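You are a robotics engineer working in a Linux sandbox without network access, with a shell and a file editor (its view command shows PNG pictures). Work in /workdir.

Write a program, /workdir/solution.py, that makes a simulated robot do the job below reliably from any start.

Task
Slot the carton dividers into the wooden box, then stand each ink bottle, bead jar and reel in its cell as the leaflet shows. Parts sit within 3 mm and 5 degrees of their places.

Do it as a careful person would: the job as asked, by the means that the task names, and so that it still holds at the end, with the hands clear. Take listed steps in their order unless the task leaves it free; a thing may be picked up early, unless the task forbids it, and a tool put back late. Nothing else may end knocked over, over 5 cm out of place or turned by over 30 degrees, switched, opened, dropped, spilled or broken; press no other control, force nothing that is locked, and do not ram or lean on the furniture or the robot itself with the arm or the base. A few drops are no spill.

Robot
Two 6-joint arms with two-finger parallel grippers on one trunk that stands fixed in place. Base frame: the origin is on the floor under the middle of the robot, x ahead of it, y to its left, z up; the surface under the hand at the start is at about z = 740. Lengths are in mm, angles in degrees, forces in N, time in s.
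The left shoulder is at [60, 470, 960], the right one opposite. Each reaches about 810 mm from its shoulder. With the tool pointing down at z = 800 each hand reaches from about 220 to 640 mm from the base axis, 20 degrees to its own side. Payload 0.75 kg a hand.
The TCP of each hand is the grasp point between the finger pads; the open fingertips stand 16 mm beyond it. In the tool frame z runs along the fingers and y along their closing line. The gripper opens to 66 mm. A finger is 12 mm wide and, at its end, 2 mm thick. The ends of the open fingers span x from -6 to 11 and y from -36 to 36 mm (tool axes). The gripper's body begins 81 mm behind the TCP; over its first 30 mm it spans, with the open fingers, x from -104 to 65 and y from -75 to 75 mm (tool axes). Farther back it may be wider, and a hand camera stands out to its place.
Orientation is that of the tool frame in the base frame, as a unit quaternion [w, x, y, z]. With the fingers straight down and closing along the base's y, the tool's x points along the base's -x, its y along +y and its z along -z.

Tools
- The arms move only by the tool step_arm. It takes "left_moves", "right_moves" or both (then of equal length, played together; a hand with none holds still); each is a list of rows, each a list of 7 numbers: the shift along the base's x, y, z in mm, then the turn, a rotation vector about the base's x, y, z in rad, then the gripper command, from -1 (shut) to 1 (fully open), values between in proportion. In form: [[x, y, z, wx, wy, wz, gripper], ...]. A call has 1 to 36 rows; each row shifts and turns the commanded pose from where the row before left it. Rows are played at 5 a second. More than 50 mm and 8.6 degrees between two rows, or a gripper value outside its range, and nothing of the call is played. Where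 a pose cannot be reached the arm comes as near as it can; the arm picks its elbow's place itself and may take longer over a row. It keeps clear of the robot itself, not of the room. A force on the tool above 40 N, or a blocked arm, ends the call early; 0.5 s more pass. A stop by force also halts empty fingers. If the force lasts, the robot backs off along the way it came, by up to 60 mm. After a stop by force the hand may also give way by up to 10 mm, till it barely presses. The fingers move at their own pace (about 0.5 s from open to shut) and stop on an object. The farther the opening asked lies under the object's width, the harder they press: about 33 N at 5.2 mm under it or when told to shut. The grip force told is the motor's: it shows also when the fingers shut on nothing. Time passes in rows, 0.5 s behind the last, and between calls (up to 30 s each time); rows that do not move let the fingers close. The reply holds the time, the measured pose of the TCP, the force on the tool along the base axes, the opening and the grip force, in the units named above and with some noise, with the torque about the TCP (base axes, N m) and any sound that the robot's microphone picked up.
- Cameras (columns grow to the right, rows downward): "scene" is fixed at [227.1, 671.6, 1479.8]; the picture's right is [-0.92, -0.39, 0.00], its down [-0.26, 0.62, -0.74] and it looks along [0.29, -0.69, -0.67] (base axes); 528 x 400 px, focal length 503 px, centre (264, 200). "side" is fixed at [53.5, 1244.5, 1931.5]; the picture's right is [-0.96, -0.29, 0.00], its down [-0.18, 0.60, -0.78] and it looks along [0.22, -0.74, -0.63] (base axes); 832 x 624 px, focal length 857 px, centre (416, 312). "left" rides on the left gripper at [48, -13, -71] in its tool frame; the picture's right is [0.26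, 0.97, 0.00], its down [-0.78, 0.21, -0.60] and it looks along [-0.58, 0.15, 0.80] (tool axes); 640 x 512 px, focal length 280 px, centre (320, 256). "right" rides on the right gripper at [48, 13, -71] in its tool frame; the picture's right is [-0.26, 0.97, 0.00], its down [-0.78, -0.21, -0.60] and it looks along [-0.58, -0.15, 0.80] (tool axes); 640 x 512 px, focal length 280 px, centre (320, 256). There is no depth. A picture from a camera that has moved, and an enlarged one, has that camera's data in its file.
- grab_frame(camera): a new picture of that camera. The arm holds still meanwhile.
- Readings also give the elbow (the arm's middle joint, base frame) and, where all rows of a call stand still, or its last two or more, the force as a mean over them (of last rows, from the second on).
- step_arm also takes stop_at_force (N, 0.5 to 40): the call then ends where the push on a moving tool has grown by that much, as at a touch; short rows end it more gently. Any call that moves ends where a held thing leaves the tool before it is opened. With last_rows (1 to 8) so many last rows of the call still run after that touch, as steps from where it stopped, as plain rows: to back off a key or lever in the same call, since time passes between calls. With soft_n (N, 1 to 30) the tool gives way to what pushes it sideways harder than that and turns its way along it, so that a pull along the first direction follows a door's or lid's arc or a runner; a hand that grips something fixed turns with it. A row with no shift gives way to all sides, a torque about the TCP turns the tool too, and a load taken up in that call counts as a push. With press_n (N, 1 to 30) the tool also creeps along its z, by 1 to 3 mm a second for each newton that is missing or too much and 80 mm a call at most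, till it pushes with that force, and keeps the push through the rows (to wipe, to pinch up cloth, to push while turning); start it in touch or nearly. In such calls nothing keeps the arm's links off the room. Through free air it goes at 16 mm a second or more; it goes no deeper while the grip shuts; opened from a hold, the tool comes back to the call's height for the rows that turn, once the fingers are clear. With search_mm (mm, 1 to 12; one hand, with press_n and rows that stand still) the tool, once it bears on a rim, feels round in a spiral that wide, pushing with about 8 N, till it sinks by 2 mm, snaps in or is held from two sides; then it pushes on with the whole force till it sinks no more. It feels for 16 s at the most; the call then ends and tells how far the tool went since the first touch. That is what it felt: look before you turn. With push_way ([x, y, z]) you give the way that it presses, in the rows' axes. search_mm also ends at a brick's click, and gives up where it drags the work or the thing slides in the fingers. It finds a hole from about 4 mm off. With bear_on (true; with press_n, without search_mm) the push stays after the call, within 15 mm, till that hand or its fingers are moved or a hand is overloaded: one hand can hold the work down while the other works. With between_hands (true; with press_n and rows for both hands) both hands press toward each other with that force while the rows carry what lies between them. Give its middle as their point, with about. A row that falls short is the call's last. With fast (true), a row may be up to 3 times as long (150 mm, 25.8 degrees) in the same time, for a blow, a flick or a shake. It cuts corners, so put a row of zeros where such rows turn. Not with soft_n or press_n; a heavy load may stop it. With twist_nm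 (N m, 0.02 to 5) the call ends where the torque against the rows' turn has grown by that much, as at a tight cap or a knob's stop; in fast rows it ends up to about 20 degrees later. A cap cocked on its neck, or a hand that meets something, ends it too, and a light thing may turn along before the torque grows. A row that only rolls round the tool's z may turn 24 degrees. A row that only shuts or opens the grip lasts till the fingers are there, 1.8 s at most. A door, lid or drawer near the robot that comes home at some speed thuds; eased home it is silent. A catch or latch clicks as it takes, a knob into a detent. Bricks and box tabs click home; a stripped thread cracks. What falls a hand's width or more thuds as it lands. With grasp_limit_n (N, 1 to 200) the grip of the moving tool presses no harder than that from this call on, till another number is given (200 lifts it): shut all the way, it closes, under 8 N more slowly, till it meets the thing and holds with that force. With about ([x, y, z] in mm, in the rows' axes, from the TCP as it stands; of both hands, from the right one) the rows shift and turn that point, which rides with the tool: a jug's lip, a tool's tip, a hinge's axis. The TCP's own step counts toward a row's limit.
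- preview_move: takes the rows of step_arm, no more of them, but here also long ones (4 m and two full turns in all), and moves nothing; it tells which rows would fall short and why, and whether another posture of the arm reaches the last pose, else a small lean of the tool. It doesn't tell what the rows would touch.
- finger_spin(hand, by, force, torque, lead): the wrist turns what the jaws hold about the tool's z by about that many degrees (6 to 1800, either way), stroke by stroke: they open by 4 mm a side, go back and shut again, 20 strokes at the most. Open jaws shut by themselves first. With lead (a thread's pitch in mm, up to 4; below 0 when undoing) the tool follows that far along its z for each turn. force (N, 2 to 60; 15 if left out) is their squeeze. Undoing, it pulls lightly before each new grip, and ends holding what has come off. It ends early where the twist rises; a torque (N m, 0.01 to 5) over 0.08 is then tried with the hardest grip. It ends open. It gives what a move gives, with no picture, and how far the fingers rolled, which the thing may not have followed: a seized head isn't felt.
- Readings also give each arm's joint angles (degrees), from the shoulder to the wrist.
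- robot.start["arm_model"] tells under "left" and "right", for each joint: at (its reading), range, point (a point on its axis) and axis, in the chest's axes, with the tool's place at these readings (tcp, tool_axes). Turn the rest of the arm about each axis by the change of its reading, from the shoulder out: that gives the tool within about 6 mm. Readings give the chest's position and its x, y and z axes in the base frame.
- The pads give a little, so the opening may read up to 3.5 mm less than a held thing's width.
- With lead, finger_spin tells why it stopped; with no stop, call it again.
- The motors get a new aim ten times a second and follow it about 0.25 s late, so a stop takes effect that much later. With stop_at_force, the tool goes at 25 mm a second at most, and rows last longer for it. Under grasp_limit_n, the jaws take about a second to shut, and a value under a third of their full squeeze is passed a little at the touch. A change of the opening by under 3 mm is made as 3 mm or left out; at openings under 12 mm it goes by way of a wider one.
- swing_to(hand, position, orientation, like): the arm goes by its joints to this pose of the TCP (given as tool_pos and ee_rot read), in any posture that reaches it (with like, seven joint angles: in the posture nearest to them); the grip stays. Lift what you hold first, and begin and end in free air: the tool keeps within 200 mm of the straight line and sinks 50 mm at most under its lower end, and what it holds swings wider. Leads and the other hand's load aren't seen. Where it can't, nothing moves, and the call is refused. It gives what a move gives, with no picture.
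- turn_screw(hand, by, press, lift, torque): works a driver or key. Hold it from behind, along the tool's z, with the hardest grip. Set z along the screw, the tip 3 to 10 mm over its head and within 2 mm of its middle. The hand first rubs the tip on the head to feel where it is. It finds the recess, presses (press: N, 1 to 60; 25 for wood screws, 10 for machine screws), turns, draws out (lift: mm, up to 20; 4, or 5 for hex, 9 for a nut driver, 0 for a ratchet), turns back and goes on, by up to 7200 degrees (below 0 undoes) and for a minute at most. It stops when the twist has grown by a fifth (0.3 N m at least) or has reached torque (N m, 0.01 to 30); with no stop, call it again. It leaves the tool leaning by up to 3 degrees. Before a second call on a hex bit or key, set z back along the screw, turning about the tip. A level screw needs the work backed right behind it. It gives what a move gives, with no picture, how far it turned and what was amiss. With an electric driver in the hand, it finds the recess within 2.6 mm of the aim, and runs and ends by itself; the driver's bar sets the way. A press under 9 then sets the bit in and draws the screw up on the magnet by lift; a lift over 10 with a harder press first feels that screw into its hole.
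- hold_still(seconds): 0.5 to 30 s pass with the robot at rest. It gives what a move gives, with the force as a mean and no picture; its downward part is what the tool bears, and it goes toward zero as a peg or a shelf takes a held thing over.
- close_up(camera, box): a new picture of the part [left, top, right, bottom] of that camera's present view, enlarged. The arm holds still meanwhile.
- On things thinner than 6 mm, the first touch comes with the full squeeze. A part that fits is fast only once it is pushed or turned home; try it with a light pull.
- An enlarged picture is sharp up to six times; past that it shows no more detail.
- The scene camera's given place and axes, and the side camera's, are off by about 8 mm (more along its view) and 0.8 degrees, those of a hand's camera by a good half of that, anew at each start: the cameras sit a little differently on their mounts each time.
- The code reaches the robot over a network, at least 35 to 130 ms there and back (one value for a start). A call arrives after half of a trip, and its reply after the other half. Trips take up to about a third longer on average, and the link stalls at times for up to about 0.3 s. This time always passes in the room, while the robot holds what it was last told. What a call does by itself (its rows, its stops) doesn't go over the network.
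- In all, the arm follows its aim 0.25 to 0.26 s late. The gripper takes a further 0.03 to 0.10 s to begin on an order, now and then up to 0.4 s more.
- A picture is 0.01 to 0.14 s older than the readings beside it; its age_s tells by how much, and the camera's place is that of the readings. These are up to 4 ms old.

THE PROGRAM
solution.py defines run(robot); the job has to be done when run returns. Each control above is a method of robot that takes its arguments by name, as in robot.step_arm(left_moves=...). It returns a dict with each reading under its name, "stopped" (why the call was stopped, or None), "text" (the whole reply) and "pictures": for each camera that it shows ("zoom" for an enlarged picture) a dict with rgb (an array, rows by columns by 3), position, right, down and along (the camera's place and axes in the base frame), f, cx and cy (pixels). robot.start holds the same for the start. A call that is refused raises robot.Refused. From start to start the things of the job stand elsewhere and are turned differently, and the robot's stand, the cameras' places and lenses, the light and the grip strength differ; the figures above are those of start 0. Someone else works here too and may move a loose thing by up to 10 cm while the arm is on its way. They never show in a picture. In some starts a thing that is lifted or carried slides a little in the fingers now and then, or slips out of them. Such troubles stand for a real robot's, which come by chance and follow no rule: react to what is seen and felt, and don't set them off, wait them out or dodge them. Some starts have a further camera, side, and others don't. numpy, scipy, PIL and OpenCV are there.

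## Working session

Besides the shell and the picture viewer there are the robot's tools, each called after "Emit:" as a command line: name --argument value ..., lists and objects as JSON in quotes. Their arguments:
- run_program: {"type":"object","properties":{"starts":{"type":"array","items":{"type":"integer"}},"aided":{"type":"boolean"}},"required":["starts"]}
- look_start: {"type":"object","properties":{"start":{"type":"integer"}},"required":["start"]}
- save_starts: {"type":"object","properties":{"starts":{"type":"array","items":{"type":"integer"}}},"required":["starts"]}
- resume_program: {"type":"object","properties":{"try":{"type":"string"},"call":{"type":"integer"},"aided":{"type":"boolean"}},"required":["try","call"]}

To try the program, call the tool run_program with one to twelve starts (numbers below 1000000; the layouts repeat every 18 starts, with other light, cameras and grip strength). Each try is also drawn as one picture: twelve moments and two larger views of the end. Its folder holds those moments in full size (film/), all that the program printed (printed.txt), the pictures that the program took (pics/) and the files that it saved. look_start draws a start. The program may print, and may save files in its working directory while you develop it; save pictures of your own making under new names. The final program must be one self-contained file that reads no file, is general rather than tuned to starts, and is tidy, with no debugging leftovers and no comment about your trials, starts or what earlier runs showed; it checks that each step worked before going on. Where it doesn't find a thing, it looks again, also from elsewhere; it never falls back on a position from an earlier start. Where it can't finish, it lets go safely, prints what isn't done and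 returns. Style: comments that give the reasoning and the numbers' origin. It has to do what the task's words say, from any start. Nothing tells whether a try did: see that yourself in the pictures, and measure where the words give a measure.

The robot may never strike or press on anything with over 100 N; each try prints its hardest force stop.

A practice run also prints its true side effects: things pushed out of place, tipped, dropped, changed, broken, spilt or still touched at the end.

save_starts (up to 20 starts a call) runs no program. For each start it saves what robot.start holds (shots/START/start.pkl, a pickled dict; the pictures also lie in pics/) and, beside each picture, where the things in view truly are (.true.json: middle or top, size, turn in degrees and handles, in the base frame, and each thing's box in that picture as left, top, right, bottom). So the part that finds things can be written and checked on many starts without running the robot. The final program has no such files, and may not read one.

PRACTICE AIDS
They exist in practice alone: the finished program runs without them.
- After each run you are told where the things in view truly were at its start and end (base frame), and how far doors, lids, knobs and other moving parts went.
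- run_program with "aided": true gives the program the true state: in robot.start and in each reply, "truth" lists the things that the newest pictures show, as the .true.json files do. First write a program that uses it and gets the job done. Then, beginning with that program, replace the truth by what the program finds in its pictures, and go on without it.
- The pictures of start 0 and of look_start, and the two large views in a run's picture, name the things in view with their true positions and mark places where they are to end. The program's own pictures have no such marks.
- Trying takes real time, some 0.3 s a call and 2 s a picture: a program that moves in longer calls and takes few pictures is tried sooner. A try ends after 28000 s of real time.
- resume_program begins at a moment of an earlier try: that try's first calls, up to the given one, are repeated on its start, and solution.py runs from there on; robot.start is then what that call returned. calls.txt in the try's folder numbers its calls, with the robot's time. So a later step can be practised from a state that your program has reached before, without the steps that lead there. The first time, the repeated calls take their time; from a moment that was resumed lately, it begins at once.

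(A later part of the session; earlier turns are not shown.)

```bash
cd /workdir; cat src/01_base* src/03_arm*
```

```text
"""Slot the dividers into the supply box, then stand the bottles, jars and reels in their cells.

The arms' readings are off by several degrees, so nothing is placed by them alone. Each hand picture is
fitted to the grid printed on the work mat, which tells where the hand truly is; the box, the parts and
the fingers are measured in the same pictures. The readings only bridge the way from one picture to the
next. Lengths are in mm and angles in rad, unless said otherwise.
"""
import itertools
from contextlib import contextmanager, suppress

import cv2
import numpy as np
from scipy.optimize import least_squares, linear_sum_assignment
from scipy.spatial.distance import cdist
from scipy.spatial.transform import Rotation

DEG = np.pi / 180
X, Y, Z = np.eye(3)

TABLE_Z = 740.0                     # from the robot's description
MAT_Z = 749.0                       # the mat is 9 mm thick
MAT_HALF = np.array([150.0, 380.0])
GRID = 20.0                         # pitch of the mat's lines; every fifth from its middle is bold


class Failed(Exception):
    """A step did not work out."""


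def unit(v):
    return v / (np.linalg.norm(v, axis=-1, keepdims=True) + 1e-12)


def norm(v):
    return np.linalg.norm(v, axis=-1)


def dot(a, b):
    return (a * b).sum(-1)


def rot_x(a):
    c, s = np.cos(a), np.sin(a)
    return np.array([[1, 0, 0], [0, c, -s], [0, s, c]])


def rot_y(a):
    c, s = np.cos(a), np.sin(a)
    return np.array([[c, 0, s], [0, 1, 0], [-s, 0, c]])


def rot_z(a):
    c, s = np.cos(a), np.sin(a)
    return np.array([[c, -s, 0], [s, c, 0], [0, 0, 1]])


def rot(vector):
    return cv2.Rodrigues(np.asarray(vector, float))[0]


def rotvec(R):
    return Rotation.from_matrix(R).as_rotvec()


def turn_between(a, b):
    """The shortest rotation vector that takes one direction to another."""
    return unit(np.cross(a, b)) * np.arctan2(norm(np.cross(a, b)), a @ b)


def wrap(a):
    return (a + np.pi) % (2 * np.pi) - np.pi


class Pose:
    """A rigid frame: origin p, axes in the columns of R. Calling it maps its points outward."""

    def __init__(self, p=(0, 0, 0), R=np.eye(3)):
        self.p, self.R = np.array(p, float), R

    def __matmul__(self, other):
        return Pose(self.p + self.R @ other.p, self.R @ other.R)

    def __call__(self, points):
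        return np.asarray(points, float) @ self.R.T + self.p

    def local(self, points):
        return (points - self.p) @ self.R

    def inv(self):
        return Pose(-self.R.T @ self.p, self.R.T)

    def shifted(self, d):
        return Pose(self.p + d, self.R)

    def nudged(self, d):
        """Shifted by d[:3] and turned about its own origin by d[3:], both in the outer axes."""
        return Pose(self.p + d[:3], rot(d[3:]) @ self.R)

    def minus(self, other):
        """The nudge that takes the other pose to this one."""
        return np.r_[self.p - other.p, rotvec(self.R @ other.R.T)]


# ---------------------------------------------------------------- the arms

# Link lengths as in the arm model. The upper arm is cranked: 300 mm up and 59.55 mm ahead.
UPPER, CRANK, FORE, HAND = np.hypot(59.55, 300), np.arctan2(300, 59.55), 300.0, 199.74
STRAIGHT = np.pi / 2 - CRANK        # the elbow's reading when the arm is stretched
LINK_TO_TOOL = np.array([[0.0, 0, 1], [0, 1, 0], [-1, 0, 0]])
OPEN = 66.0
PAD = np.array([2.85, 0, 9.0])      # where the fingers bear on a thing: near their tips, as they toe in

# Joints in the order waist, shoulder, elbow, forearm roll, wrist, hand roll. A joint rests anywhere within
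# STICKS of where its aim would put it, and lands within about SCATTER when it does move.
STICKS = np.array([0.25, 0.70, 0.40, 0.06, 0.06, 0.12]) * DEG
SCATTER = np.array([0.08, 0.13, 0.15, 0.1, 0.1, 0.1]) * DEG
SAG = np.array([0, 0.095, 0.095, 0.6, 0.5, 0]) * DEG       # how far it hangs under its aim, per N m
RANGES = np.array([[-174.5, -103, 14, -174.5, -104, -174.5], [174.5, 69.8, 177, 174.5, 125.5, 174.5]]) * DEG

# A finger's corners: tool x, outward from half the opening, tool z. It is a wedge, and toes in by 6 degrees.
TIP_NEAR, TIP_FAR, TIP_OUTER = (7.74, -0.17, 15.4), (-2.04, -0.17, 15.4), (7.74, 2.04, 15.4)
ROOT_FAR, BACK_OUTER = (-24.05, 5.98, -45), (13.52, 15.14, -14)
FINGER_OUTLINE = along_lines([(TIP_NEAR, TIP_FAR), (TIP_FAR, ROOT_FAR), (TIP_OUTER, BACK_OUTER)], 1.25)
FINGER_HULL = np.array([TIP_NEAR, TIP_FAR, TIP_OUTER, (-2.04, 2.04, 15.4), ROOT_FAR, BACK_OUTER,
                        (-12.7, 15.1, -14), (21, 5, -45), (21, 27, -40), (-24, 27, -40),
                        (22, 6, -62), (22, 28, -62), (-24, 6, -62), (-24, 28, -62)])

# The gripper's body in the tool frame: rail, palm, the large camera housing, the hand camera.
BODY = np.array([[(-26, -50, -100), (26, 50, -62)], [(-26, -75, -104), (26, 75, -81)], [(-36, -45, -200), (36, 45, -100)],
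                 [(-111, -23, -140), (-30, 23, -92)], [(36, -24, -100), (65, 24, -68)]], float)


def on_finger(points, side, opening):
    return (np.asarray(points, float) + Y * opening / 2) * [1, side, 1]


def tool_axes(heading, lean, flipped=False):
    """Fingers down, their tips swung toward the heading by lean; the camera is behind them unless flipped."""
    return rot_z(heading) @ rot_y(-lean) @ np.diag([1.0, -1, -1] if flipped else [-1.0, 1, -1])


class Chain:
    """Kinematics of one arm."""

    def __init__(self, shoulder):
        self.shoulder = np.array(shoulder, float)

    def frames(self, q):
        """A point on each joint's axis, the axes, and the tool's pose."""
        waist = rot_z(q[0])
        elbow = self.shoulder + waist @ rot_y(q[1] - CRANK)[:, 0] * UPPER
        fore = waist @ rot_y(q[1] + q[2] - np.pi / 2) @ rot_x(q[3])
        wrist = elbow + fore[:, 0] * FORE
        R = fore @ rot_y(q[4]) @ rot_x(q[5]) @ LINK_TO_TOOL
        points = np.array([self.shoulder, self.shoulder, elbow, wrist, wrist, wrist])
        axes = np.array([Z, waist[:, 1], waist[:, 1], fore[:, 0], fore[:, 1], R[:, 2]])
        return points, axes, Pose(wrist + R[:, 2] * HAND, R)

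    def forward(self, q):
        return self.frames(q)[2]

    def jacobian(self, q, point=(0, 0, 0)):
        points, axes, tool = self.frames(q)
        return np.r_[np.cross(axes, tool(point) - points).T, axes.T]

    def load(self, q):
        """Gravity's torque on each joint in N m, with rough link masses: only its course matters."""
        points, axes, tool = self.frames(q)
        shoulder, elbow, wrist = points[1:4]
        torque = np.zeros(6)
        for kg, at, joints in ((0.8, 0.3 * shoulder + 0.7 * elbow, 2), (1.1, (elbow + wrist) / 2, 3),
                               (1.1, tool([-13, 0, -114]), 6)):
            lever = at - points[:joints]
            torque[:joints] += 9.81e-3 * kg * (lever[:, 0] * axes[:joints, 1] - lever[:, 1] * axes[:joints, 0])
        return torque

    def inverse(self, pose, near=None):
        """The joints for a pose or an array of poses, elbow up. Out of reach, the arm is all but stretched."""
        x, y, z = np.moveaxis(pose.R, -1, 0)
        w = pose.p - z * HAND - self.shoulder
        d = np.clip(norm(w), 50, UPPER + FORE - 1.5)
        waist, rise = np.arctan2(w[..., 1], w[..., 0]), np.arctan2(w[..., 2], norm(w[..., :2]))
        upper = rise + np.arccos((UPPER ** 2 + d * d - FORE ** 2) / (2 * UPPER * d))
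        fore = rise - np.arccos((FORE ** 2 + d * d - UPPER ** 2) / (2 * FORE * d))
        ahead = np.stack([np.cos(fore) * np.cos(waist), np.cos(fore) * np.sin(waist), np.sin(fore)], -1)
        side = np.stack([-np.sin(waist), np.cos(waist), 0 * waist], -1)
        q = np.stack([waist, CRANK - upper, STRAIGHT + upper - fore,
                      np.arctan2(dot(side, z), dot(np.cross(side, ahead), z)), np.arccos(np.clip(dot(ahead, z), -1, 1)),
                      np.arctan2(dot(ahead, y), -dot(ahead, x))], -1)
        return q if near is None else near + wrap(q - near)


class Arm:
    """One arm: what it reads, where it truly is, and moves that make up for its friction."""

    # Expected size of what makes the readings wrong: six joint zeros, six gives under load, the mat's place.
    ERRORS = np.r_[0.02, 0.03, 0.035, 0.04, 0.04, 0.04, 1e-6, 0.001, 0.003, 0.01, 0.01, 0.03, 25, 25, 3]

    def __init__(self, robot, hand):
        self.robot, self.hand, self.sign = robot, hand, (-1 if hand == "left" else 1)
        start = robot.start
        self.chain = Chain(np.add(start["chest position"], start["arm_model"][hand]["point"][1]))
        self.read(start)
        told = self.chain.forward(self.q).inv() @ View(start["pictures"][hand]).told
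        self.mount = Pose([48, 12.7 * self.sign, -70.8], told.R)
        self.errors, self.samples = np.zeros(len(self.ERRORS)), []
        self.rest, self.rest_at = np.zeros(6), self.q     # what the last picture adds to the model, and where
        self.trim = np.zeros(6)                           # learnt part of how far the joints hang off their aim
        self.aim_q, self.aim_known = self.q, False        # rows count from the aim, which no reading tells
        self.grip = OPEN
        self.held, self.width = None, 0.0                 # the thing in the fingers
        self.gripped, self.slid = Pose(), np.zeros(6)     # its pose in the tool when taken, and its shift since
        self.empty = 0.0                                  # what the opening reads when shut on nothing
        self.view, self.light = None, np.zeros(3)         # the last picture, until the arm moves on
        self.partner = None

    def read(self, reply):
        """Take the joints from a reply, sharpened by the tool's pose, which is told more finely."""
        j, s = np.radians(reply[self.hand + "_joint angles"]), self.sign
        q = np.array([s * j[0], j[1], j[3], s * j[4], j[5], s * j[6]])
        told = Pose(reply[self.hand + "_tool_pos"], Rotation.from_quat(np.roll(reply[self.hand + "_ee_rot"], -1)).as_matrix())
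        weight = np.array([1 / 0.07] * 3 + [1 / 0.0006] * 3)
        J = self.chain.jacobian(q) * weight[:, None]
        self.q = q + np.linalg.solve(J.T @ J + np.eye(6) / 0.0007 ** 2, J.T @ (weight * told.minus(self.chain.forward(q))))
        self.opening = reply[self.hand + "_gripper_width"]
        self.squeeze = reply[self.hand + "_finger_force"]
        self.force = np.array(reply[self.hand + "_ft_force"], float)

    # -- where the hand truly is

    def modelled(self, q, errors, load):
        return self.chain.forward(q + errors[:6] + errors[6:12] * load).shifted(errors[12:])

    def nearness(self, q):
        return np.exp(-(((q - self.rest_at) / [0.3, 0.5, 0.9, 0.9, 0.9, 1.2]) ** 2).sum())

    def true_pose(self, q):
        return self.modelled(q, self.errors, self.chain.load(q)).nudged(self.rest * self.nearness(q))

    @property
    def pose(self):
        return self.true_pose(self.q)

    def hold_after(self, slid):
        return Pose(PAD).nudged(slid) @ Pose(-PAD) @ self.gripped

    @property
    def hold(self):
        """The held thing's pose in the tool."""
        return self.hold_after(self.slid)

    def rough_joints(self, pose):
        return self.chain.inverse(pose.shifted(-self.errors[12:])) - self.errors[:6]

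    def joints(self, pose, near=None):
        """The readings at which the hand truly has this pose."""
        q = self.rough_joints(pose)
        q = q if near is None else near + wrap(q - near)
        plain = pose.nudged(-self.rest * self.nearness(q)).shifted(-self.errors[12:])
        return self.chain.inverse(plain, q) - self.errors[:6] - self.errors[6:12] * self.chain.load(q)

    def learn(self, camera, info):
        """Take in a picture's true camera pose: refit the model at a new posture, keep the rest as local."""
        model_info = np.diag([1 / 0.7] * 3 + [1 / 0.003] * 3) ** 2
        if all(np.abs(self.q - s[0]).max() > 12 * DEG for s in self.samples) and len(self.samples) < 40:
            weight = np.linalg.cholesky(np.linalg.inv(np.linalg.inv(info) + np.linalg.inv(model_info))).T
            self.samples.append((self.q, self.chain.load(self.q), camera, weight))

            def misses(e):
                return np.concatenate([e] + [w @ seen.minus(self.modelled(q, e * self.ERRORS, load) @ self.mount)
                                             for q, load, seen, w in self.samples])
            self.errors = self.ERRORS * least_squares(misses, self.errors / self.ERRORS, loss="soft_l1", f_scale=2,
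                                                      max_nfev=30 if len(self.samples) < 5 else 3).x
            self.rest = np.zeros(6)
        expected = self.pose @ self.mount
        camera = expected.nudged(np.linalg.solve(info + model_info, info @ camera.minus(expected)))
        self.rest = (camera @ self.mount.inv()).minus(self.modelled(self.q, self.errors, self.chain.load(self.q)))
        self.rest_at = self.q
        return camera

    def picture(self):
        view = View(self.robot.grab_frame(camera=self.hand)["pictures"][self.hand])
        view.pose, view.opening = self.mount, self.opening
        self.hide_fingers(view)
        view.pose = self.pose @ self.mount
        return view

    def close_up(self, points, margin=14):
        """An enlarged picture around the points, from where the last whole picture was taken."""
        whole = self.view
        uv, size = whole.px(points), np.array(whole.hidden.shape[::-1])
        half = size / 2 * np.clip(((np.ptp(uv, axis=0) + 2 * margin) / size).max(), 1 / 5, 1)
        middle = np.clip((uv.min(0) + uv.max(0)) / 2, half, size - half)
        box = [int(round(v)) for v in np.r_[middle - half, middle + half]]
        view = View(self.robot.close_up(camera=self.hand, box=box)["pictures"]["zoom"])
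        view.pose, view.opening = self.mount, self.opening
        self.hide_fingers(view)
        view.pose, view.light, view.located = whole.pose @ whole.told.inv() @ view.told, whole.light, whole.located
        return view

    def hide_fingers(self, view):
        for side in (-1, 1):
            view.paint(view.hidden, on_finger(FINGER_HULL, side, self.opening))
        view.hidden = cv2.dilate(view.hidden, np.ones((7, 7)), iterations=round(view.f / 280))

    def measure_mount(self, views):
        """Where the camera sits on the hand, from the fingers' outlines at different openings."""
        told = self.mount

        def outline(x, view):
            points, ways = FINGER_OUTLINE
            sides = np.repeat([-1, 1], len(points))
            camera = start.nudged(x)
            back = told @ camera.inv()
            inner_shows = view.opening / 2 - sides * camera.p[1] > 8
            return (back(np.concatenate([on_finger(points, s, view.opening) for s in (-1, 1)])),
                    np.concatenate([on_finger(ways, s, 0) for s in (-1, 1)]) @ back.R.T,
                    inner_shows | np.tile(points[:, 0] > TIP_NEAR[0], 2))

        def contrast(shift):
            total = 0
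            for view, red in zip(views, reds):
                points, ways, facing = outline(np.r_[shift, 0, 0, 0], view)
                uv, normal = image_normals(view, points[facing], ways[facing])
                total += np.minimum(np.abs(np.subtract(*sample(red, np.stack([uv + 3 * normal, uv - 3 * normal])))), 0.5).mean()
            return total
        start, reds = told, [blur(v.log[..., 0], 1) for v in views]
        for view in views:
            view.pose, view.hidden = told, np.zeros_like(view.hidden)
        start = told.shifted(max(itertools.product(np.arange(-12.5, 13, 2.5), repeat=3), key=contrast))
        fit = fit_edges(outline, [3, 3, 3, 0.005, 0.005, 0.005], views, (8, 4, 2, 2))
        if fit.share > 0.6:
            self.mount = start.nudged(fit.x)
        return fit.share > 0.6

    # -- moving

    def hang(self, q):
        return SAG * self.chain.load(q) + self.trim

    def renew_aim(self):
        """Tell the robot outright to stay where it is. If it refuses, that is still the best guess of its aim."""
        self.aim_q = q = np.clip(self.q - self.hang(self.q), *RANGES)
        pose, s = self.chain.forward(q), self.sign
        with suppress(self.robot.Refused):
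            reply = self.robot.swing_to(hand=self.hand, position=pose.p.tolist(),
                                        orientation=np.roll(Rotation.from_matrix(pose.R).as_quat(), 1).tolist(),
                                        like=np.degrees([s * q[0], q[1], 0, q[2], s * q[3], q[4], s * q[5]]).tolist())
            self.read(reply)
            note("swing", self, reply=reply)  #DEV
            self.aim_known = not reply["stopped"]

    def play(self, aims, grips):
        """Send joint aims and openings, one a row. Gives what went wrong, if anything did."""
        self.view = None
        for first in range(0, len(aims), 36):
            sent = np.clip(aims[first:first + 36], *RANGES)
            poses = [self.chain.forward(q) for q in [self.aim_q, *sent]]
            rows = [[*pose.minus(before).tolist(), float(np.clip(2 * grip / OPEN - 1, -1, 1))]
                    for before, pose, grip in zip(poses, poses[1:], grips[first:])]
            reply = self.robot.step_arm(**{self.hand + "_moves": rows})
            self.aim_q, self.grip = sent[-1], grips[first + len(rows) - 1]
            self.read(reply)
            self.partner.read(reply)
            note("play", self, reply=reply, rows=len(rows))  #DEV
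            if reply["stopped"] or "out of reach" in reply["text"]:     # either way, the robot has changed its aim
                self.aim_known = False
                self.renew_aim()
                return str(reply["stopped"] or "out of reach")
        return None

    def follow(self, path, moving=True, opening=None, touching=False):
        """Go through these joint readings, with each aim ahead by as much as the joint sticks."""
        if not self.aim_known:
            self.renew_aim()
        begin, last, way, aims = self.q, self.q, np.zeros(6), []
        for q in path:
            way = np.where(np.abs(q - last) > 1e-5, np.sign(q - last), way) * moving
            aims += self.between(aims[-1] if aims else self.aim_q, q - self.hang(q) + way * STICKS, 48, 8.3 * DEG)
            last = q
        long_way = norm(self.chain.forward(last).p - self.chain.forward(begin).p) > 25
        rest = 2 if opening not in (None, self.grip) else int(long_way)
        stopped = self.play(aims + aims[-1:] * rest, [self.grip] * len(aims) + [opening or self.grip] * rest)
        if not stopped and not touching:
            # A joint that has slid shows where the middle of its play lies; one that stuck shows a limit.
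            miss, slid = self.q - last, way * (self.q - begin) > 0.06 * DEG
            note("miss", self, miss=miss)  #DEV
            share = np.where(slid, 0.5, np.where(way != 0, 0.8, 0.3))
            self.trim = np.clip(self.trim + share * np.clip(miss, -DEG, DEG), -1.8 * DEG, 1.8 * DEG)
            if np.abs(miss).max() > 5 * DEG:        # twice what friction and lag explain
                self.aim_known = False
                return "it did not arrive"
        return stopped

    def between(self, a, b, mm, rad):
        """Even steps in the joints from a to b, none longer for the tool than given."""
        n = int(np.abs(b - a).max() / (12 * DEG)) + 1
        while True:
            path = [a + (b - a) * t for t in np.linspace(0, 1, n + 1)]
            poses = [self.chain.forward(q) for q in path]
            steps = np.array([p.minus(o) for o, p in zip(poses, poses[1:])])
            worst = max(norm(steps[:, :3]).max() / mm, norm(steps[:, 3:]).max() / rad)
            if worst <= 1:
                return path[1:]
            n = max(n + 1, int(np.ceil(n * worst)))

    def straight(self, begin, q, end, mm):
        """Joint readings along the straight way between two true poses."""
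        d, path = end.minus(begin), []
        n = int(np.ceil(max(norm(d[:3]) / mm, norm(d[3:]) / (6 * DEG), 1e-3)))
        for t in np.linspace(0, 1, n + 1)[1:]:
            q = self.joints(begin.nudged(d * t), q)
            path.append(q)
        return path

    def line(self, goal, mm=12.0, **options):
        """Straight to a true pose, by mm a row. A joint that has next to nothing to do stays stuck."""
        path = self.straight(self.pose, self.q, goal, mm)
        return self.follow(path, np.abs(np.array(path) - self.q).max(0) > 0.6 * SCATTER, **options)

    def through(self, goals, mm):
        """Straight from goal to goal, where the tool may touch something: what it then misses is not learnt."""
        path, pose = [self.q], self.pose
        for goal in goals:
            path += self.straight(pose, path[-1], goal, mm)
            pose = goal
        return self.follow(path[1:], np.abs(np.array(path) - self.q).max(0) > 0.6 * SCATTER, touching=True)

    def miss(self, goal, point):
        """Shift of a point of the tool, and turn, that are still lacking."""
        pose = self.pose
        return np.r_[goal(point) - pose(point), rotvec(goal.R @ pose.R.T)]

    def nudge(self, goal, within, point):
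        """One small correction, by those joints that serve best: a heavy one that moves adds its scatter."""
        J, miss, plans = self.chain.jacobian(self.q, point) / within[:, None], self.miss(goal, point) / within, []
        for heavy in itertools.product((0, 1), repeat=3):
            moving = np.array(heavy + (1, 1, 1))
            A = J * moving
            step = np.linalg.solve(A.T @ A + np.eye(6) / (8 * DEG) ** 2, A.T @ miss)
            plans.append((((A @ step - miss) ** 2).sum() + ((A * SCATTER) ** 2).sum(), step))
        return self.follow([self.q + min(plans, key=lambda plan: plan[0])[1]])

    def set_grip(self, *openings):
        """Work the fingers, with the heavy joints' aims in the middle of their play, where they stay put."""
        if not self.aim_known:
            self.renew_aim()
        q = self.aim_q + (STICKS > 0.2 * DEG) * np.clip(self.q - self.hang(self.q) - self.aim_q, -2 * DEG, 2 * DEG)
        return self.play([q] * (len(openings) + 1), [openings[0], *openings])


def limits(flat, height, tilt, yaw=None):
    """Limits for settle: mm sideways and in height, degrees of tilt and of yaw."""
    return np.array([flat, flat, height, tilt * DEG, tilt * DEG, (yaw or tilt) * DEG])
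```

```bash
cd /workdir; cat src/06_plan* src/07_hands*
```

```text
# ---------------------------------------------------------------- planning

CRUISE = MAT_Z + FLOOR + 58 + 20    # nothing travels lower than 20 mm over a bottle in the box
GAPE = 7.0                          # room between each finger and the thing it is about to take
LET_GO = 3.5                        # and the thing that it has let go
PLATE = np.array([180.0, 833.0])    # x of the front and z of the top of the plate that the arms stand on
REGRASP, HAND_OVER = 6.0, 3.0       # what one more pick and place, or a change of hands, weighs against a poor posture

# Points all over the gripper's body and over one finger.
BODY_POINTS = np.concatenate([list(itertools.product(*[np.linspace(a, b, int((b - a) / 22) + 2) for a, b in block.T]))
                              for block in BODY])
_back = np.array([0, 3, 6, 10, 14, 19, 25, 32, 40, 50, 62.0])      # from the fingertip
FINGER_POINTS = np.concatenate([
    np.c_[np.maximum(-2.04 - 0.364 * _back, -24) * (1 - t) + (7.74 + 0.197 * _back) * t, y, 15.4 - _back]
    for t in (0, 0.33, 0.67, 1) for y in (0.102 * _back, 2.04 + 0.446 * _back)])


def finger_points(opening):
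    return np.concatenate([on_finger(FINGER_POINTS, side, opening) for side in (-1, 1)])


def beyond(value, easy, limit):
    """A cost that is 0 up to the easy value, 4 at the limit, and infinite past it."""
    t = np.clip((value - easy) / (limit - easy), 0, None)
    return np.where(t > 1, np.inf, 4 * t * t)


def posture_cost(q):
    """Keeps off the joints' ends, and off a stretched arm and a straight wrist, where the arm is erratic."""
    q = np.moveaxis(q, -1, 0) / DEG
    return (np.maximum(beyond(q[2] - STRAIGHT / DEG, 42, 16), beyond(q[1], 55, 69.8)) + beyond(q[2], 140, 165)
            + beyond(np.abs(q[3]), 80, 150) + beyond(q[4], 35, 13) + beyond(q[4], 105, 123) + beyond(np.abs(q[5]), 160, 172))


def plate_cost(arm, q):
    """Reckoned by the readings, which put the gripper's body up to 25 mm from where it is."""
    return beyond(norm((arm.chain.forward(q)(BODY_POINTS)[:, ::2] - PLATE).clip(0)).min(), 55, 28)


def room_cost(scene, arm, tool, opening, *but):
    """How tight it is around the hand."""
    fingers, body = tool(finger_points(opening)), tool(BODY_POINTS)
    x, y, z = scene.mat.local(body).T
    easel = np.maximum(MAT_HALF[0] + 20 + 0.4 * z - x, np.abs(y) - 200)     # the leaflet leans behind the mat
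    rags = np.maximum(MAT_HALF[1] + 15 - np.abs(y), z - 55)                 # and rags lie off its ends
    return (beyond(scene.distance(fingers, *but).min(), 7, 1.5) + beyond(scene.over_ground(fingers).min(), 5, 1.5)
            + beyond(np.min([scene.distance(body, *but), scene.over_ground(body), easel, rags]), 22, 3)
            + plate_cost(arm, arm.rough_joints(tool)))


def arm_balls(arm, q):
    """Middles and radii of balls that cover the forearm, the hand and what it holds."""
    joints, tool = arm.chain.frames(q + arm.errors[:6])[0] + arm.errors[12:], arm.true_pose(q)
    hand = np.r_[BODY_POINTS, finger_points(arm.opening)[::5]]
    if arm.held:
        hand = np.r_[hand, arm.hold(arm.held.skin)]
    return np.r_[np.linspace(joints[2], joints[3], 8), tool(hand)], np.r_[np.full(8, 45), np.full(len(hand), 3)]


def gap_between(balls, others):
    return (cdist(balls[0], others[0]) - balls[1][:, None] - others[1]).min()


class Grasp:
    """The tool's pose in a thing's frame, the thing's width there, and a cost for its drawbacks."""

    def __init__(self, tool, width, cost=0.0):
        self.tool, self.width, self.cost = tool, width, cost


def grasps_of(thing):
    def grasp(point, lean, flipped, width, cost):
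        # The camera looks 37 degrees ahead of the fingers, so a flipped, leaning hand sees from above.
        R = tool_axes(0, lean * DEG, flipped)
        poor_view = ((min(lean, 50) - 10) / 40) ** 2 if flipped else (min(lean, 50) / 45) ** 2
        return Grasp(Pose(point - R @ PAD, R), width, cost + poor_view)
    if isinstance(thing, Divider):
        # Between the slots, and 5 mm under the top edge, so that the tips stay over the rack's blocks.
        return [grasp([x, 0, CARD_HEIGHT - 5], lean, flipped, CARD, (x / 50) ** 2)
                for x in np.r_[thing.slots[0] - 19, thing.slots[:-1] + PITCH / 2, thing.slots[-1] + 19]
                for lean in range(0, 46, 5) for flipped in (False, True)]
    top, body = 2 * thing.drums[-1][0], 2 * thing.radius
    return ([grasp(Z * (thing.height - (7.5 if thing.kind == "bottle" else 11)), lean, flipped, top, 0)
             for lean in range(0, 61, 4) for flipped in (False, True)]
            + [grasp(Z * (thing.height - 4), lean, False, top, 1) for lean in range(40, 65, 3)]
            + [grasp(Z * 26, lean, flipped, body, 1.5) for lean in [*range(36, 60, 4), *range(60, 141, 10)] for flipped in (False, True)])


class Place:
    """A pose for a thing, with the cost of each arm, spin of the thing and grasp for holding it there."""

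    def __init__(self, pose, cost=0.0, gape=GAPE, other_hand=None):
        self.pose, self.cost, self.gape, self.other_hand = pose, cost, gape, other_hand

    def tabulate(self, scene, arms, thing, grasps):
        self.scene, self.arms, self.thing, self.grasps = scene, arms, thing, grasps
        upright = self.pose.R[2, 2] > 0.5
        spins = [0, 180] if isinstance(thing, Divider) else range(0, 360, 6) if upright else [0, -10, 10, -20, 20]
        self.axes = np.array([self.pose.R @ rot_z(spin * DEG) for spin in spins])
        self.tools = Pose(self.pose.p + np.einsum("sij,gj->sgi", self.axes, [g.tool.p for g in grasps]),
                          self.axes[:, None] @ np.array([g.tool.R for g in grasps]))
        self.table = np.array([np.maximum(*[posture_cost(arm.rough_joints(self.tools.shifted(Z * z))) for z in (0, 60)])
                               for arm in arms])
        self.table[:, self.tools.R[..., 2, 2] > -0.4] = np.inf
        if not upright:
            # Held far from its middle, a lying item would swivel in the fingers.
            self.table += (np.array(spins)[:, None] / 12) ** 2 + [9 * (g.tool(PAD)[2] > 32) for g in grasps]
        self.checked = ~np.isfinite(self.table)

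    def tool(self, spin, grasp):
        return Pose(self.tools.p[spin, grasp], self.tools.R[spin, grasp])

    def check(self, arm, grasp):
        """Room is dear to work out, so it is only added where a plan leads. Tells whether it was all in."""
        costs, was_in = self.table[arm, :, grasp], True
        while not self.checked[arm, costs.argmin(), grasp]:
            spin, was_in = costs.argmin(), False
            with self.scene.supposing({self.scene.gripper: self.other_hand}):
                costs[spin] += room_cost(self.scene, self.arms[arm], self.tool(spin, grasp),
                                         self.grasps[grasp].width + 2 * self.gape, self.thing)
            self.checked[arm, spin, grasp] = True
        return was_in

    def best(self, arm, grasp):
        return Pose(self.pose.p, self.axes[self.table[arm, :, grasp].argmin()])


class Meeting(Place):
    """In the air between the shoulders. The hand that brings a divider there should keep to its own side."""

    def __init__(self, scene, arm):
        super().__init__(Pose([scene.mat.p[0] - 100, arm.errors[13], CRUISE + 45], rot_z(np.pi / 2)))
        self.across = arm.sign * Y

    def tabulate(self, scene, arms, thing, grasps):
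        super().tabulate(scene, arms, thing, grasps)
        over = (self.tools.p - self.pose.p) @ self.across + (self.across @ self.tools.R @ BODY_POINTS.T).max(-1)
        self.table += np.clip(over + 30, 0, None) / 12


class Hop:
    """One pick and place: the thing's pose at both ends, spun as the grasp needs it, and the whole plan's cost."""

    def __init__(self, arm, grasp, gape, start, end, last, cost):
        self.arm, self.grasp, self.gape = arm, grasp, gape
        self.start, self.end, self.last, self.cost = start, end, last, cost


def cost_of(hop):
    return hop.cost if hop else np.inf


def resting_places(scene, item):
    """Free spots to put an item down between two grasps: on the mat, or on the bare table in front of it."""
    spots = scene.mat(list(itertools.product(range(-230, 71, 10), range(-320, 321, 10), [0])))
    spots[:, 2] = scene.ground(spots)
    room = scene.distance(spots + 4 * Z, item, most=70.0)
    room = np.minimum(room, np.minimum(np.abs(scene.off_mat(spots)) * 1.5, 70))
    cost = beyond(room, 65, 32) / 2 + 0.7 * (scene.off_mat(spots) > 0) + np.abs(spots[:, 1]) / 1000
    places, beds = [], 0
    while np.isfinite(cost.min()) and len(places) < 16 + 12 * beds:
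        best = cost.argmin()
        places.append(Place(Pose(spots[best]), cost[best]))
        if not item.stands and room[best] > 50 and beds < 4:
            beds += 1
            places += [Place(Pose(spots[best] + Z * item.radius - R @ item.middle, R), cost[best] + 1)
                       for R in map(lying, np.arange(12) * 30 * DEG)]
        cost[norm(spots - spots[best]) < 65] = np.inf
    return places


def cheapest_hop(scene, arms, thing, places, direct=True):
    """The first hop on the cheapest way from the first place to the last, or None."""
    holder = next((arm for arm in arms if arm.held is thing), None)
    grasps = grasps_of(thing) + ([Grasp(holder.hold.inv(), holder.width)] if holder else [])
    for place in places:
        place.tabulate(scene, arms, thing, grasps)
    if holder:
        places[0].table[:], places[0].checked[:] = np.inf, True
        places[0].table[arms.index(holder), 0, -1] = 0
    own, stay = np.tile([g.cost for g in grasps], len(arms)), np.array([p.cost + REGRASP for p in places])
    costs = np.array([p.table.min(1).ravel() for p in places])
    hops = (costs[:, None] + costs + own).min(2)
    while True:
        hops[0, -1] = hops[0, -1] if direct else np.inf
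        to_go = np.r_[np.full(len(places) - 1, np.inf), 0]
        for _ in range(4):
            to_go[:-1] = (hops + stay + to_go)[:-1, 1:].min(1)
        if not np.isfinite(to_go[0]):
            return None
        way, here, changed = [], 0, set()
        while here < len(places) - 1:
            there = 1 + (hops[here] + stay + to_go)[1:].argmin()
            arm, grasp = divmod((costs[here] + costs[there] + own).argmin(), len(grasps))
            changed |= {i for i in (here, there) if not places[i].check(arm, grasp)}
            way.append((arm, grasp, there))
            here = there
        if not changed:
            arm, grasp, there = way[0]
            return Hop(arms[arm], grasps[grasp], places[0].gape, places[0].best(arm, grasp),
                       places[there].best(arm, grasp), len(way) == 1, to_go[0] - REGRASP)
        for i in changed:
            costs[i] = places[i].table.min(1).ravel()
            hops[i] = hops[:, i] = (costs[i] + costs + own).min(1)


def here_and_home(scene, part):
    return (Place(part.pose, gape=LET_GO if scene.in_box(part.centre) else GAPE),
            Place(scene.box.pose @ part.home, gape=LET_GO))


def plan_item(scene, arms, item, direct=True):
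    """The next hop toward the item's cell: straight there if that is easy, else by way of resting places."""
    here, home = here_and_home(scene, item)
    hop = cheapest_hop(scene, arms, item, [here, home]) if direct else None
    if cost_of(hop) > REGRASP:
        hop = cheapest_hop(scene, arms, item, [here, *resting_places(scene, item), home], direct)
    return hop


def plan_taking_over(scene, taker, divider, pose, other_hand):
    return cheapest_hop(scene, [taker], divider, [Place(pose, other_hand=other_hand), here_and_home(scene, divider)[1]])


def plan_divider(scene, arms, divider):
    """Straight to its grooves or, where one arm can't well reach both them and the divider, to the other hand."""
    here, home = here_and_home(scene, divider)
    best = cheapest_hop(scene, arms, divider, [here, home])
    for giver in arms:
        if cost_of(best) > HAND_OVER and giver.partner.held is not divider:
            hop = cheapest_hop(scene, [giver], divider, [here, Meeting(scene, giver)])
            if hop:
                # Only slotting it in needs a good posture: the way to the meeting counts for little.
                onward = plan_taking_over(scene, giver.partner, divider, hop.end, hop.end @ hop.grasp.tool)
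                hop.last, hop.cost = False, HAND_OVER + hop.cost / 4 + cost_of(onward)
                best = hop if hop.cost < cost_of(best) else best
    return best


def viewpoints(scene, arm, target, distance, tilt=20, turn=0):
    """Tool poses that show the target in the free upper part of the picture, and the grid too; best first."""
    found, toward = [], target - arm.chain.shoulder
    for swing, lean in itertools.product(range(-90, 91, 15), range(-20, 45, 8)):
        R = tool_axes(np.arctan2(toward[1], toward[0]) + (turn + swing) * DEG * arm.sign, lean * DEG)
        sight = R @ arm.mount.R @ unit(np.array([0, -0.45, 1]))
        tool = Pose(target - sight * distance - R @ arm.mount.p, R)
        grid = (tool @ arm.mount).local(scene.mat(GRID_AT[::5]))
        x, y = (grid[:, :2] / grid[:, 2:].clip(1)).T
        seen = (grid[:, 2] < 450) & (np.abs(y) < 0.9) & (np.abs(x) < np.where(y < -0.3, 1.1, 0.35))
        cost = (posture_cost(arm.rough_joints(tool)) + ((np.arccos(-sight[2]) / DEG - tilt) / 20) ** 2 + (swing / 40) ** 2
                + beyond(seen.sum(), 35, 4) + beyond(tool(BODY_POINTS)[:, 2].min(), CRUISE + 20, CRUISE))
        if np.isfinite(cost) and tool.p[2] > CRUISE + 16 and plate_cost(arm, arm.rough_joints(tool)) < 1:
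            found.append((cost, tool))
    return [tool for _, tool in sorted(found, key=lambda f: f[0])]


# ---------------------------------------------------------------- looking, moving, taking and letting go

ALONG_PADS = np.array([1, 0, 1, 0, 1, 0])       # the shifts and the turn by which a held thing can slide


class Hands:
    """Both arms in the scene."""

    def __init__(self, robot, scene):
        self.robot, self.scene = robot, scene
        self.arms = left, right = [Arm(robot, "left"), Arm(robot, "right")]
        left.partner, right.partner = right, left

    def nearest(self, point):
        return sorted(self.arms, key=lambda arm: norm(point - arm.errors[12:] - arm.chain.shoulder))

    # -- looking

    def look(self, arm):
        """A picture from the hand, located by the mat's grid or, failing that, by the box."""
        view, practice = arm.picture(), len(arm.samples)
        expected = view.pose  #DEV
        self.carry_along()
        cover = view.hidden.copy()
        for thing in self.scene.things():
            view.paint(cover, thing.pose(thing.hull))
        # How far the arm's model may be off shrinks as it learns from more postures.
        mm, rad = (16, 0.05) if practice == 0 else (5, 0.02) if practice < 4 else (3, 0.01)
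        info = locate_view(view, self.scene.mat, cover, mm, rad)
        if info is not None:
            arm.light = view.light
        elif practice >= 4 and self.scene.box.pose:
            info = self.locate_by_box(view)
        if info is not None:
            view.pose = arm.learn(view.pose, info)
        by = "-" if info is None else "grid" if view.light is arm.light else "box"  #DEV
        view.light, view.located = arm.light, info is not None
        arm.view = view
        self.hide_other_hand(arm, view)
        self.carry_along()
        noteview(self, arm, view, by=by, moved=view.pose.minus(expected))  #DEV
        return view

    def zoom(self, arm, thing):
        view = arm.close_up(thing.pose(thing.hull))
        self.hide_other_hand(arm, view)
        noteview(self, arm, view, zoom=True)  #DEV
        return view

    def hide_other_hand(self, arm, view):
        other = arm.partner
        for points in [corners(*block) for block in BODY] + [on_finger(FINGER_HULL, s, other.opening) for s in (-1, 1)]:
            view.paint(view.hidden, other.pose(points))

    def carry_along(self):
        for arm in self.arms:
            if arm.held:
                arm.held.pose = arm.pose @ arm.hold

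    def locate_by_box(self, view):
        box = self.scene.box
        fit = fit_edges(lambda x, v: outline_at(box, v.pose @ v.pose.nudged(x).inv() @ box.pose, v),
                        [1.0] * 3 + [0.004] * 3, [view], (4, 2, 2), self.scene.in_sight(box))
        if fit.hits < 30 or fit.share < 0.6:
            return None
        view.pose = view.pose.nudged(fit.x)
        return fit.info

    def look_at(self, arm, target, distance, tilt=20, turn=0, beside=False):
        """Go where the target shows well, and look. Beside the other arm, that one must stay where it is."""
        for tool in viewpoints(self.scene, arm, target, distance, tilt, turn)[:25]:
            if not beside or self.arms_gap(arm, self.route(arm, tool)) > 25:
                self.travel(arm, tool, None if arm.held else OPEN)
                return self.look(arm)
        return None

    # -- moving

    def lowest(self, arm, pose):
        """How far down the hand reaches, with what it holds, even if that has swivelled a little."""
        points = [BODY_POINTS, finger_points(OPEN)]
        if arm.held:
            points += [arm.hold_after(arm.slid + [0, 0, 0, 0, a * DEG, 0])(arm.held.hull) for a in (-12, 12)]
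        return pose(np.concatenate(points))[:, 2].min()

    def raised(self, arm, pose, height=CRUISE):
        return pose.shifted(Z * max(0, height - self.lowest(arm, pose)))

    def route(self, arm, goal):
        """Joint readings for the way straight up, across by the joints, and down to the goal or to cruise height."""
        for height in CRUISE + np.array([0, 20, 45, 80]):
            up = []
            if self.lowest(arm, arm.pose) < height - 5:
                up = arm.straight(arm.pose, arm.q, self.raised(arm, arm.pose, height), 18)
                up += up[-1:]       # the arm trails its aim by a row, and would cut the corner
            over = self.raised(arm, goal, height)
            across = arm.between(up[-1] if up else arm.q, arm.joints(over), 40, 7.5 * DEG)
            if all(self.lowest(arm, arm.true_pose(q)) > CRUISE - 6 and plate_cost(arm, q) < np.inf for q in across):
                break
        return up + across + (arm.straight(over, across[-1], self.raised(arm, goal), 18) if height > CRUISE else [])

    def arms_gap(self, arm, path):
        others = arm_balls(arm.partner, arm.partner.q)
        return min(gap_between(arm_balls(arm, q), others) for q in path)

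    def travel(self, arm, goal, opening=None):
        """To the goal, or to cruise height over it. The fingers go to the opening once they are clear."""
        path = self.route(arm, goal)
        if self.arms_gap(arm, path + [arm.joints(goal)]) < 25:
            self.park(arm.partner)
        self.check(arm, arm.follow(path, opening=opening))

    def park(self, arm):
        """Draw the hand back toward its own shoulder, which is always away from the other arm."""
        out = unit((arm.pose.p - arm.chain.shoulder) * [1, 1, 0])
        heading = np.clip(np.arctan2(out[1], out[0]), -20 * DEG, 20 * DEG)
        rest = Pose(arm.chain.shoulder + rot_z(heading) @ [330, 0, 20], tool_axes(heading, 0))
        self.check(arm, arm.follow(self.route(arm, rest)))

    def check(self, arm, stopped):
        self.carry_along()
        if arm.held and not self.has_it(arm):
            raise Failed(f"the {arm.held.name} slipped out of the {arm.hand} hand")
        if stopped:
            raise Failed(f"the {arm.hand} arm was stopped: {stopped}")

    def has_it(self, arm):
        """A divider keeps the fingers 1.1 mm apart."""
        return arm.opening > arm.empty + 0.5

    def move(self, arm, goal, mm=12.0):
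        self.check(arm, arm.line(goal, mm))

    def settle(self, arm, goal, within, point, tries):
        """Correct until that point of the tool is within six limits. After so many tries, a little more will do."""
        for n in range(2 * tries):
            if np.all(np.abs(arm.miss(goal, point)) < within + limits(1, 3, 1) * (n >= tries)):
                return
            self.check(arm, arm.nudge(goal, within, point))
            note("settle", arm, miss=arm.miss(goal, point), n=n, tries=tries)  #DEV
        raise Failed(f"the {arm.hand} hand does not get to its place")

    def rise(self, arm):
        """Straight up to cruise height; slowly while the fingers, or what they hold, are still among things."""
        low = arm.pose.shifted(10 * Z)
        path = arm.straight(arm.pose, arm.q, low, 3.5)
        self.check(arm, arm.follow(path + arm.straight(low, path[-1], self.raised(arm, low), 14)))

    # -- measuring

    def refit(self, thing, views, mm=2.5):
        """Correct a resting thing's pose from near pictures. Gives None if they don't show its place."""
        scale = max(view.f / norm(thing.centre - view.pose.p) for view in views)
        pose, fit = fit_on_ground(self.scene, thing, thing.pose, views, mm, (max(3, 1.5 * mm * scale), 4, 2, 2),
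                                  0.02 if thing is self.scene.box else 0.3 if views[0].located else 1.0)
        say("  refit", thing.name, views[0].located, pose(thing.middle) - thing.centre, fit.share, fit.shown)  #DEV
        if fit.share < 0.45 or fit.hits < 10:
            return None if fit.shown < 20 else False
        if thing is self.scene.box:
            self.scene.move_box(pose)
        thing.pose = pose
        return True

    def confirm(self, thing, views, mm=2.5):
        if self.refit(thing, views, mm) is False and not self.refit(thing, views, 2.5 * mm):
            thing.lose()
            raise Failed(f"the {thing.name} is not where it was")

    def confirm_neighbours(self, thing, view):
        """One of them that has been moved might now stand where the hand is about to go."""
        for item in self.scene.items:
            if item is not thing and item.pose and norm(item.centre - thing.centre) < 170 and view.located:
                fit = fit_on_ground(self.scene, item, item.pose, [view], 2.5, (6, 3, 2))[1]
                if fit.shown > 30 and fit.share < 0.3:
                    item.lose()
                    raise Failed(f"the {item.name} is not where it was")

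    def measure_hold(self, arm, views):
        """Correct the held thing's pose in the tool. It may have slid along the pads or swivelled between them."""
        thing, tool = arm.held, arm.pose

        def fitted(start, spread):
            fit = fit_edges(lambda x, view: outline_at(thing, tool @ arm.hold_after(start + x), view), spread, views,
                            (8, 4, 2, 2), self.scene.in_sight(thing))
            colour = rim_score(thing, tool @ arm.hold_after(start + fit.x), views, 1.5)[0]
            return fit.hits / (fit.shown + 4) + colour / 4, start + fit.x
        best = fitted(arm.slid * ALONG_PADS, thing.PLAY)
        first = best[0]  #DEV
        if best[0] < 0.8:
            slides = np.array(list(itertools.product(np.arange(-12, 13, 1.5), [0], np.arange(-9, 16, 1.5))))
            guesses = []
            for swivel in np.arange(-60 * DEG, 60 * DEG, 2 / thing.size):
                score = rim_score(thing, tool @ arm.hold_after(np.r_[0, 0, 0, Y * swivel]), views, 2.5, slides @ tool.R.T)
                guesses.append((score.max(), np.r_[slides[score.argmax()], Y * swivel]))
            for _, guess in sorted(guesses, key=lambda g: -g[0])[:4]:
                other = fitted(guess, 2 * thing.PLAY)
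                best = other if other[0] > best[0] + 0.06 else best
        say("  hold", thing.name, first, best[0], best[1][:3], best[1][3:] / DEG, "opening", arm.opening)  #DEV
        if best[0] > 0.55:
            arm.slid = best[1]
            self.carry_along()
        return best[0] > 0.55

    def watch(self, arm, target, normal=None):
        """Bring the other hand where it sees from the side what this one holds, if need be along a normal."""
        watcher, points = arm.partner, arm.held.pose(arm.held.skin)
        points, toward, turn = np.r_[points, points + target - arm.held.centre], target - watcher.chain.shoulder, 0
        if normal is not None:
            normal = normal * np.sign(normal @ toward)
            turn = 0.8 * wrap(np.arctan2(normal[1], normal[0]) - np.arctan2(toward[1], toward[0])) / DEG * watcher.sign

        def serves(view):
            sight = (target - view.pose.p) * [1, 1, 0]
            return (view.located and 130 < norm(sight) < 330 and view.shows(view.px(points)).mean() > 0.7
                    and (normal is None or unit(sight) @ normal > 0.85))
        for distance, tilt in ((270, 52), (320, 52), (250, 42), (380, 45)):
            if watcher.view and serves(watcher.view):
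                return
            self.look_at(watcher, (target + arm.held.centre) / 2, distance, tilt, turn, beside=True)
        if not watcher.view:
            raise Failed(f"there is no room to watch the {arm.held.name}")

    def inspect(self, arm):
        """Measure the box and the held thing from both hands at one moment."""
        views = [self.zoom(arm.partner, arm.held), self.look(arm)]
        self.confirm(self.scene.box, views, 1.2)
        return self.measure_hold(arm, views)

    # -- taking and letting go

    def grip(self, arm, thing, grasp):
        """Centre the open fingers on the thing and shut them."""
        self.settle(arm, thing.pose @ grasp.tool, limits(0.8, 1.8, 1.2), PAD, 5)
        say("  at grasp", arm.miss(thing.pose @ grasp.tool, PAD) * [1, 1, 1, 57.3, 57.3, 57.3])  #DEV
        hold, opening = arm.pose.inv() @ thing.pose, arm.grip
        arm.set_grip(grasp.width + 4, grasp.width + 1, 0)
        say("  shut", grasp.width, arm.opening, arm.squeeze)  #DEV
        # The pads give, so the opening reads up to 3.5 mm under a thing's width.
        if not (self.has_it(arm) and grasp.width - 5 < arm.opening < grasp.width + 2.5):
            arm.set_grip(opening)
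            thing.lose()
            raise Failed(f"the {arm.hand} hand missed the {thing.name}")
        pinched = hold(hold.local(PAD) * ([1, 0, 1] if isinstance(thing, Divider) else Z))
        arm.held, arm.width = thing, grasp.width
        arm.gripped, arm.slid = hold.shifted(-Y * pinched[1]), np.zeros(6)      # the fingers push it to their middle

    def take(self, thing, hop):
        arm, grasp = hop.arm, hop.grasp
        thing.pose, mm = hop.start, 0.7 if isinstance(thing, Divider) else 2.5
        self.travel(arm, thing.pose @ grasp.tool, OPEN)
        view = self.look(arm)
        self.confirm(thing, [view], mm)
        self.confirm_neighbours(thing, view)
        if thing.name.endswith("jar") and not thing.stands and lid_is_at_foot(self.scene, thing, view):
            thing.pose = end_for_end(thing)
            raise Failed(f"the {thing.name} lies the other way round")
        over = self.raised(arm, thing.pose @ grasp.tool, CRUISE - 12)
        self.check(arm, arm.line(over, opening=grasp.width + 2 * hop.gape))
        self.settle(arm, over, limits(hop.gape / 4, 4, 1.5), PAD, 4)
        self.move(arm, (thing.pose @ grasp.tool).shifted(2 * Z), 9)
        self.confirm(thing, [self.look(arm)], mm)
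        self.grip(arm, thing, grasp)
        self.rise(arm)

    def let_go(self, arm):
        self.carry_along()
        arm.held = None
        arm.set_grip(arm.opening, arm.opening + 3, arm.width + 2 * LET_GO)
```

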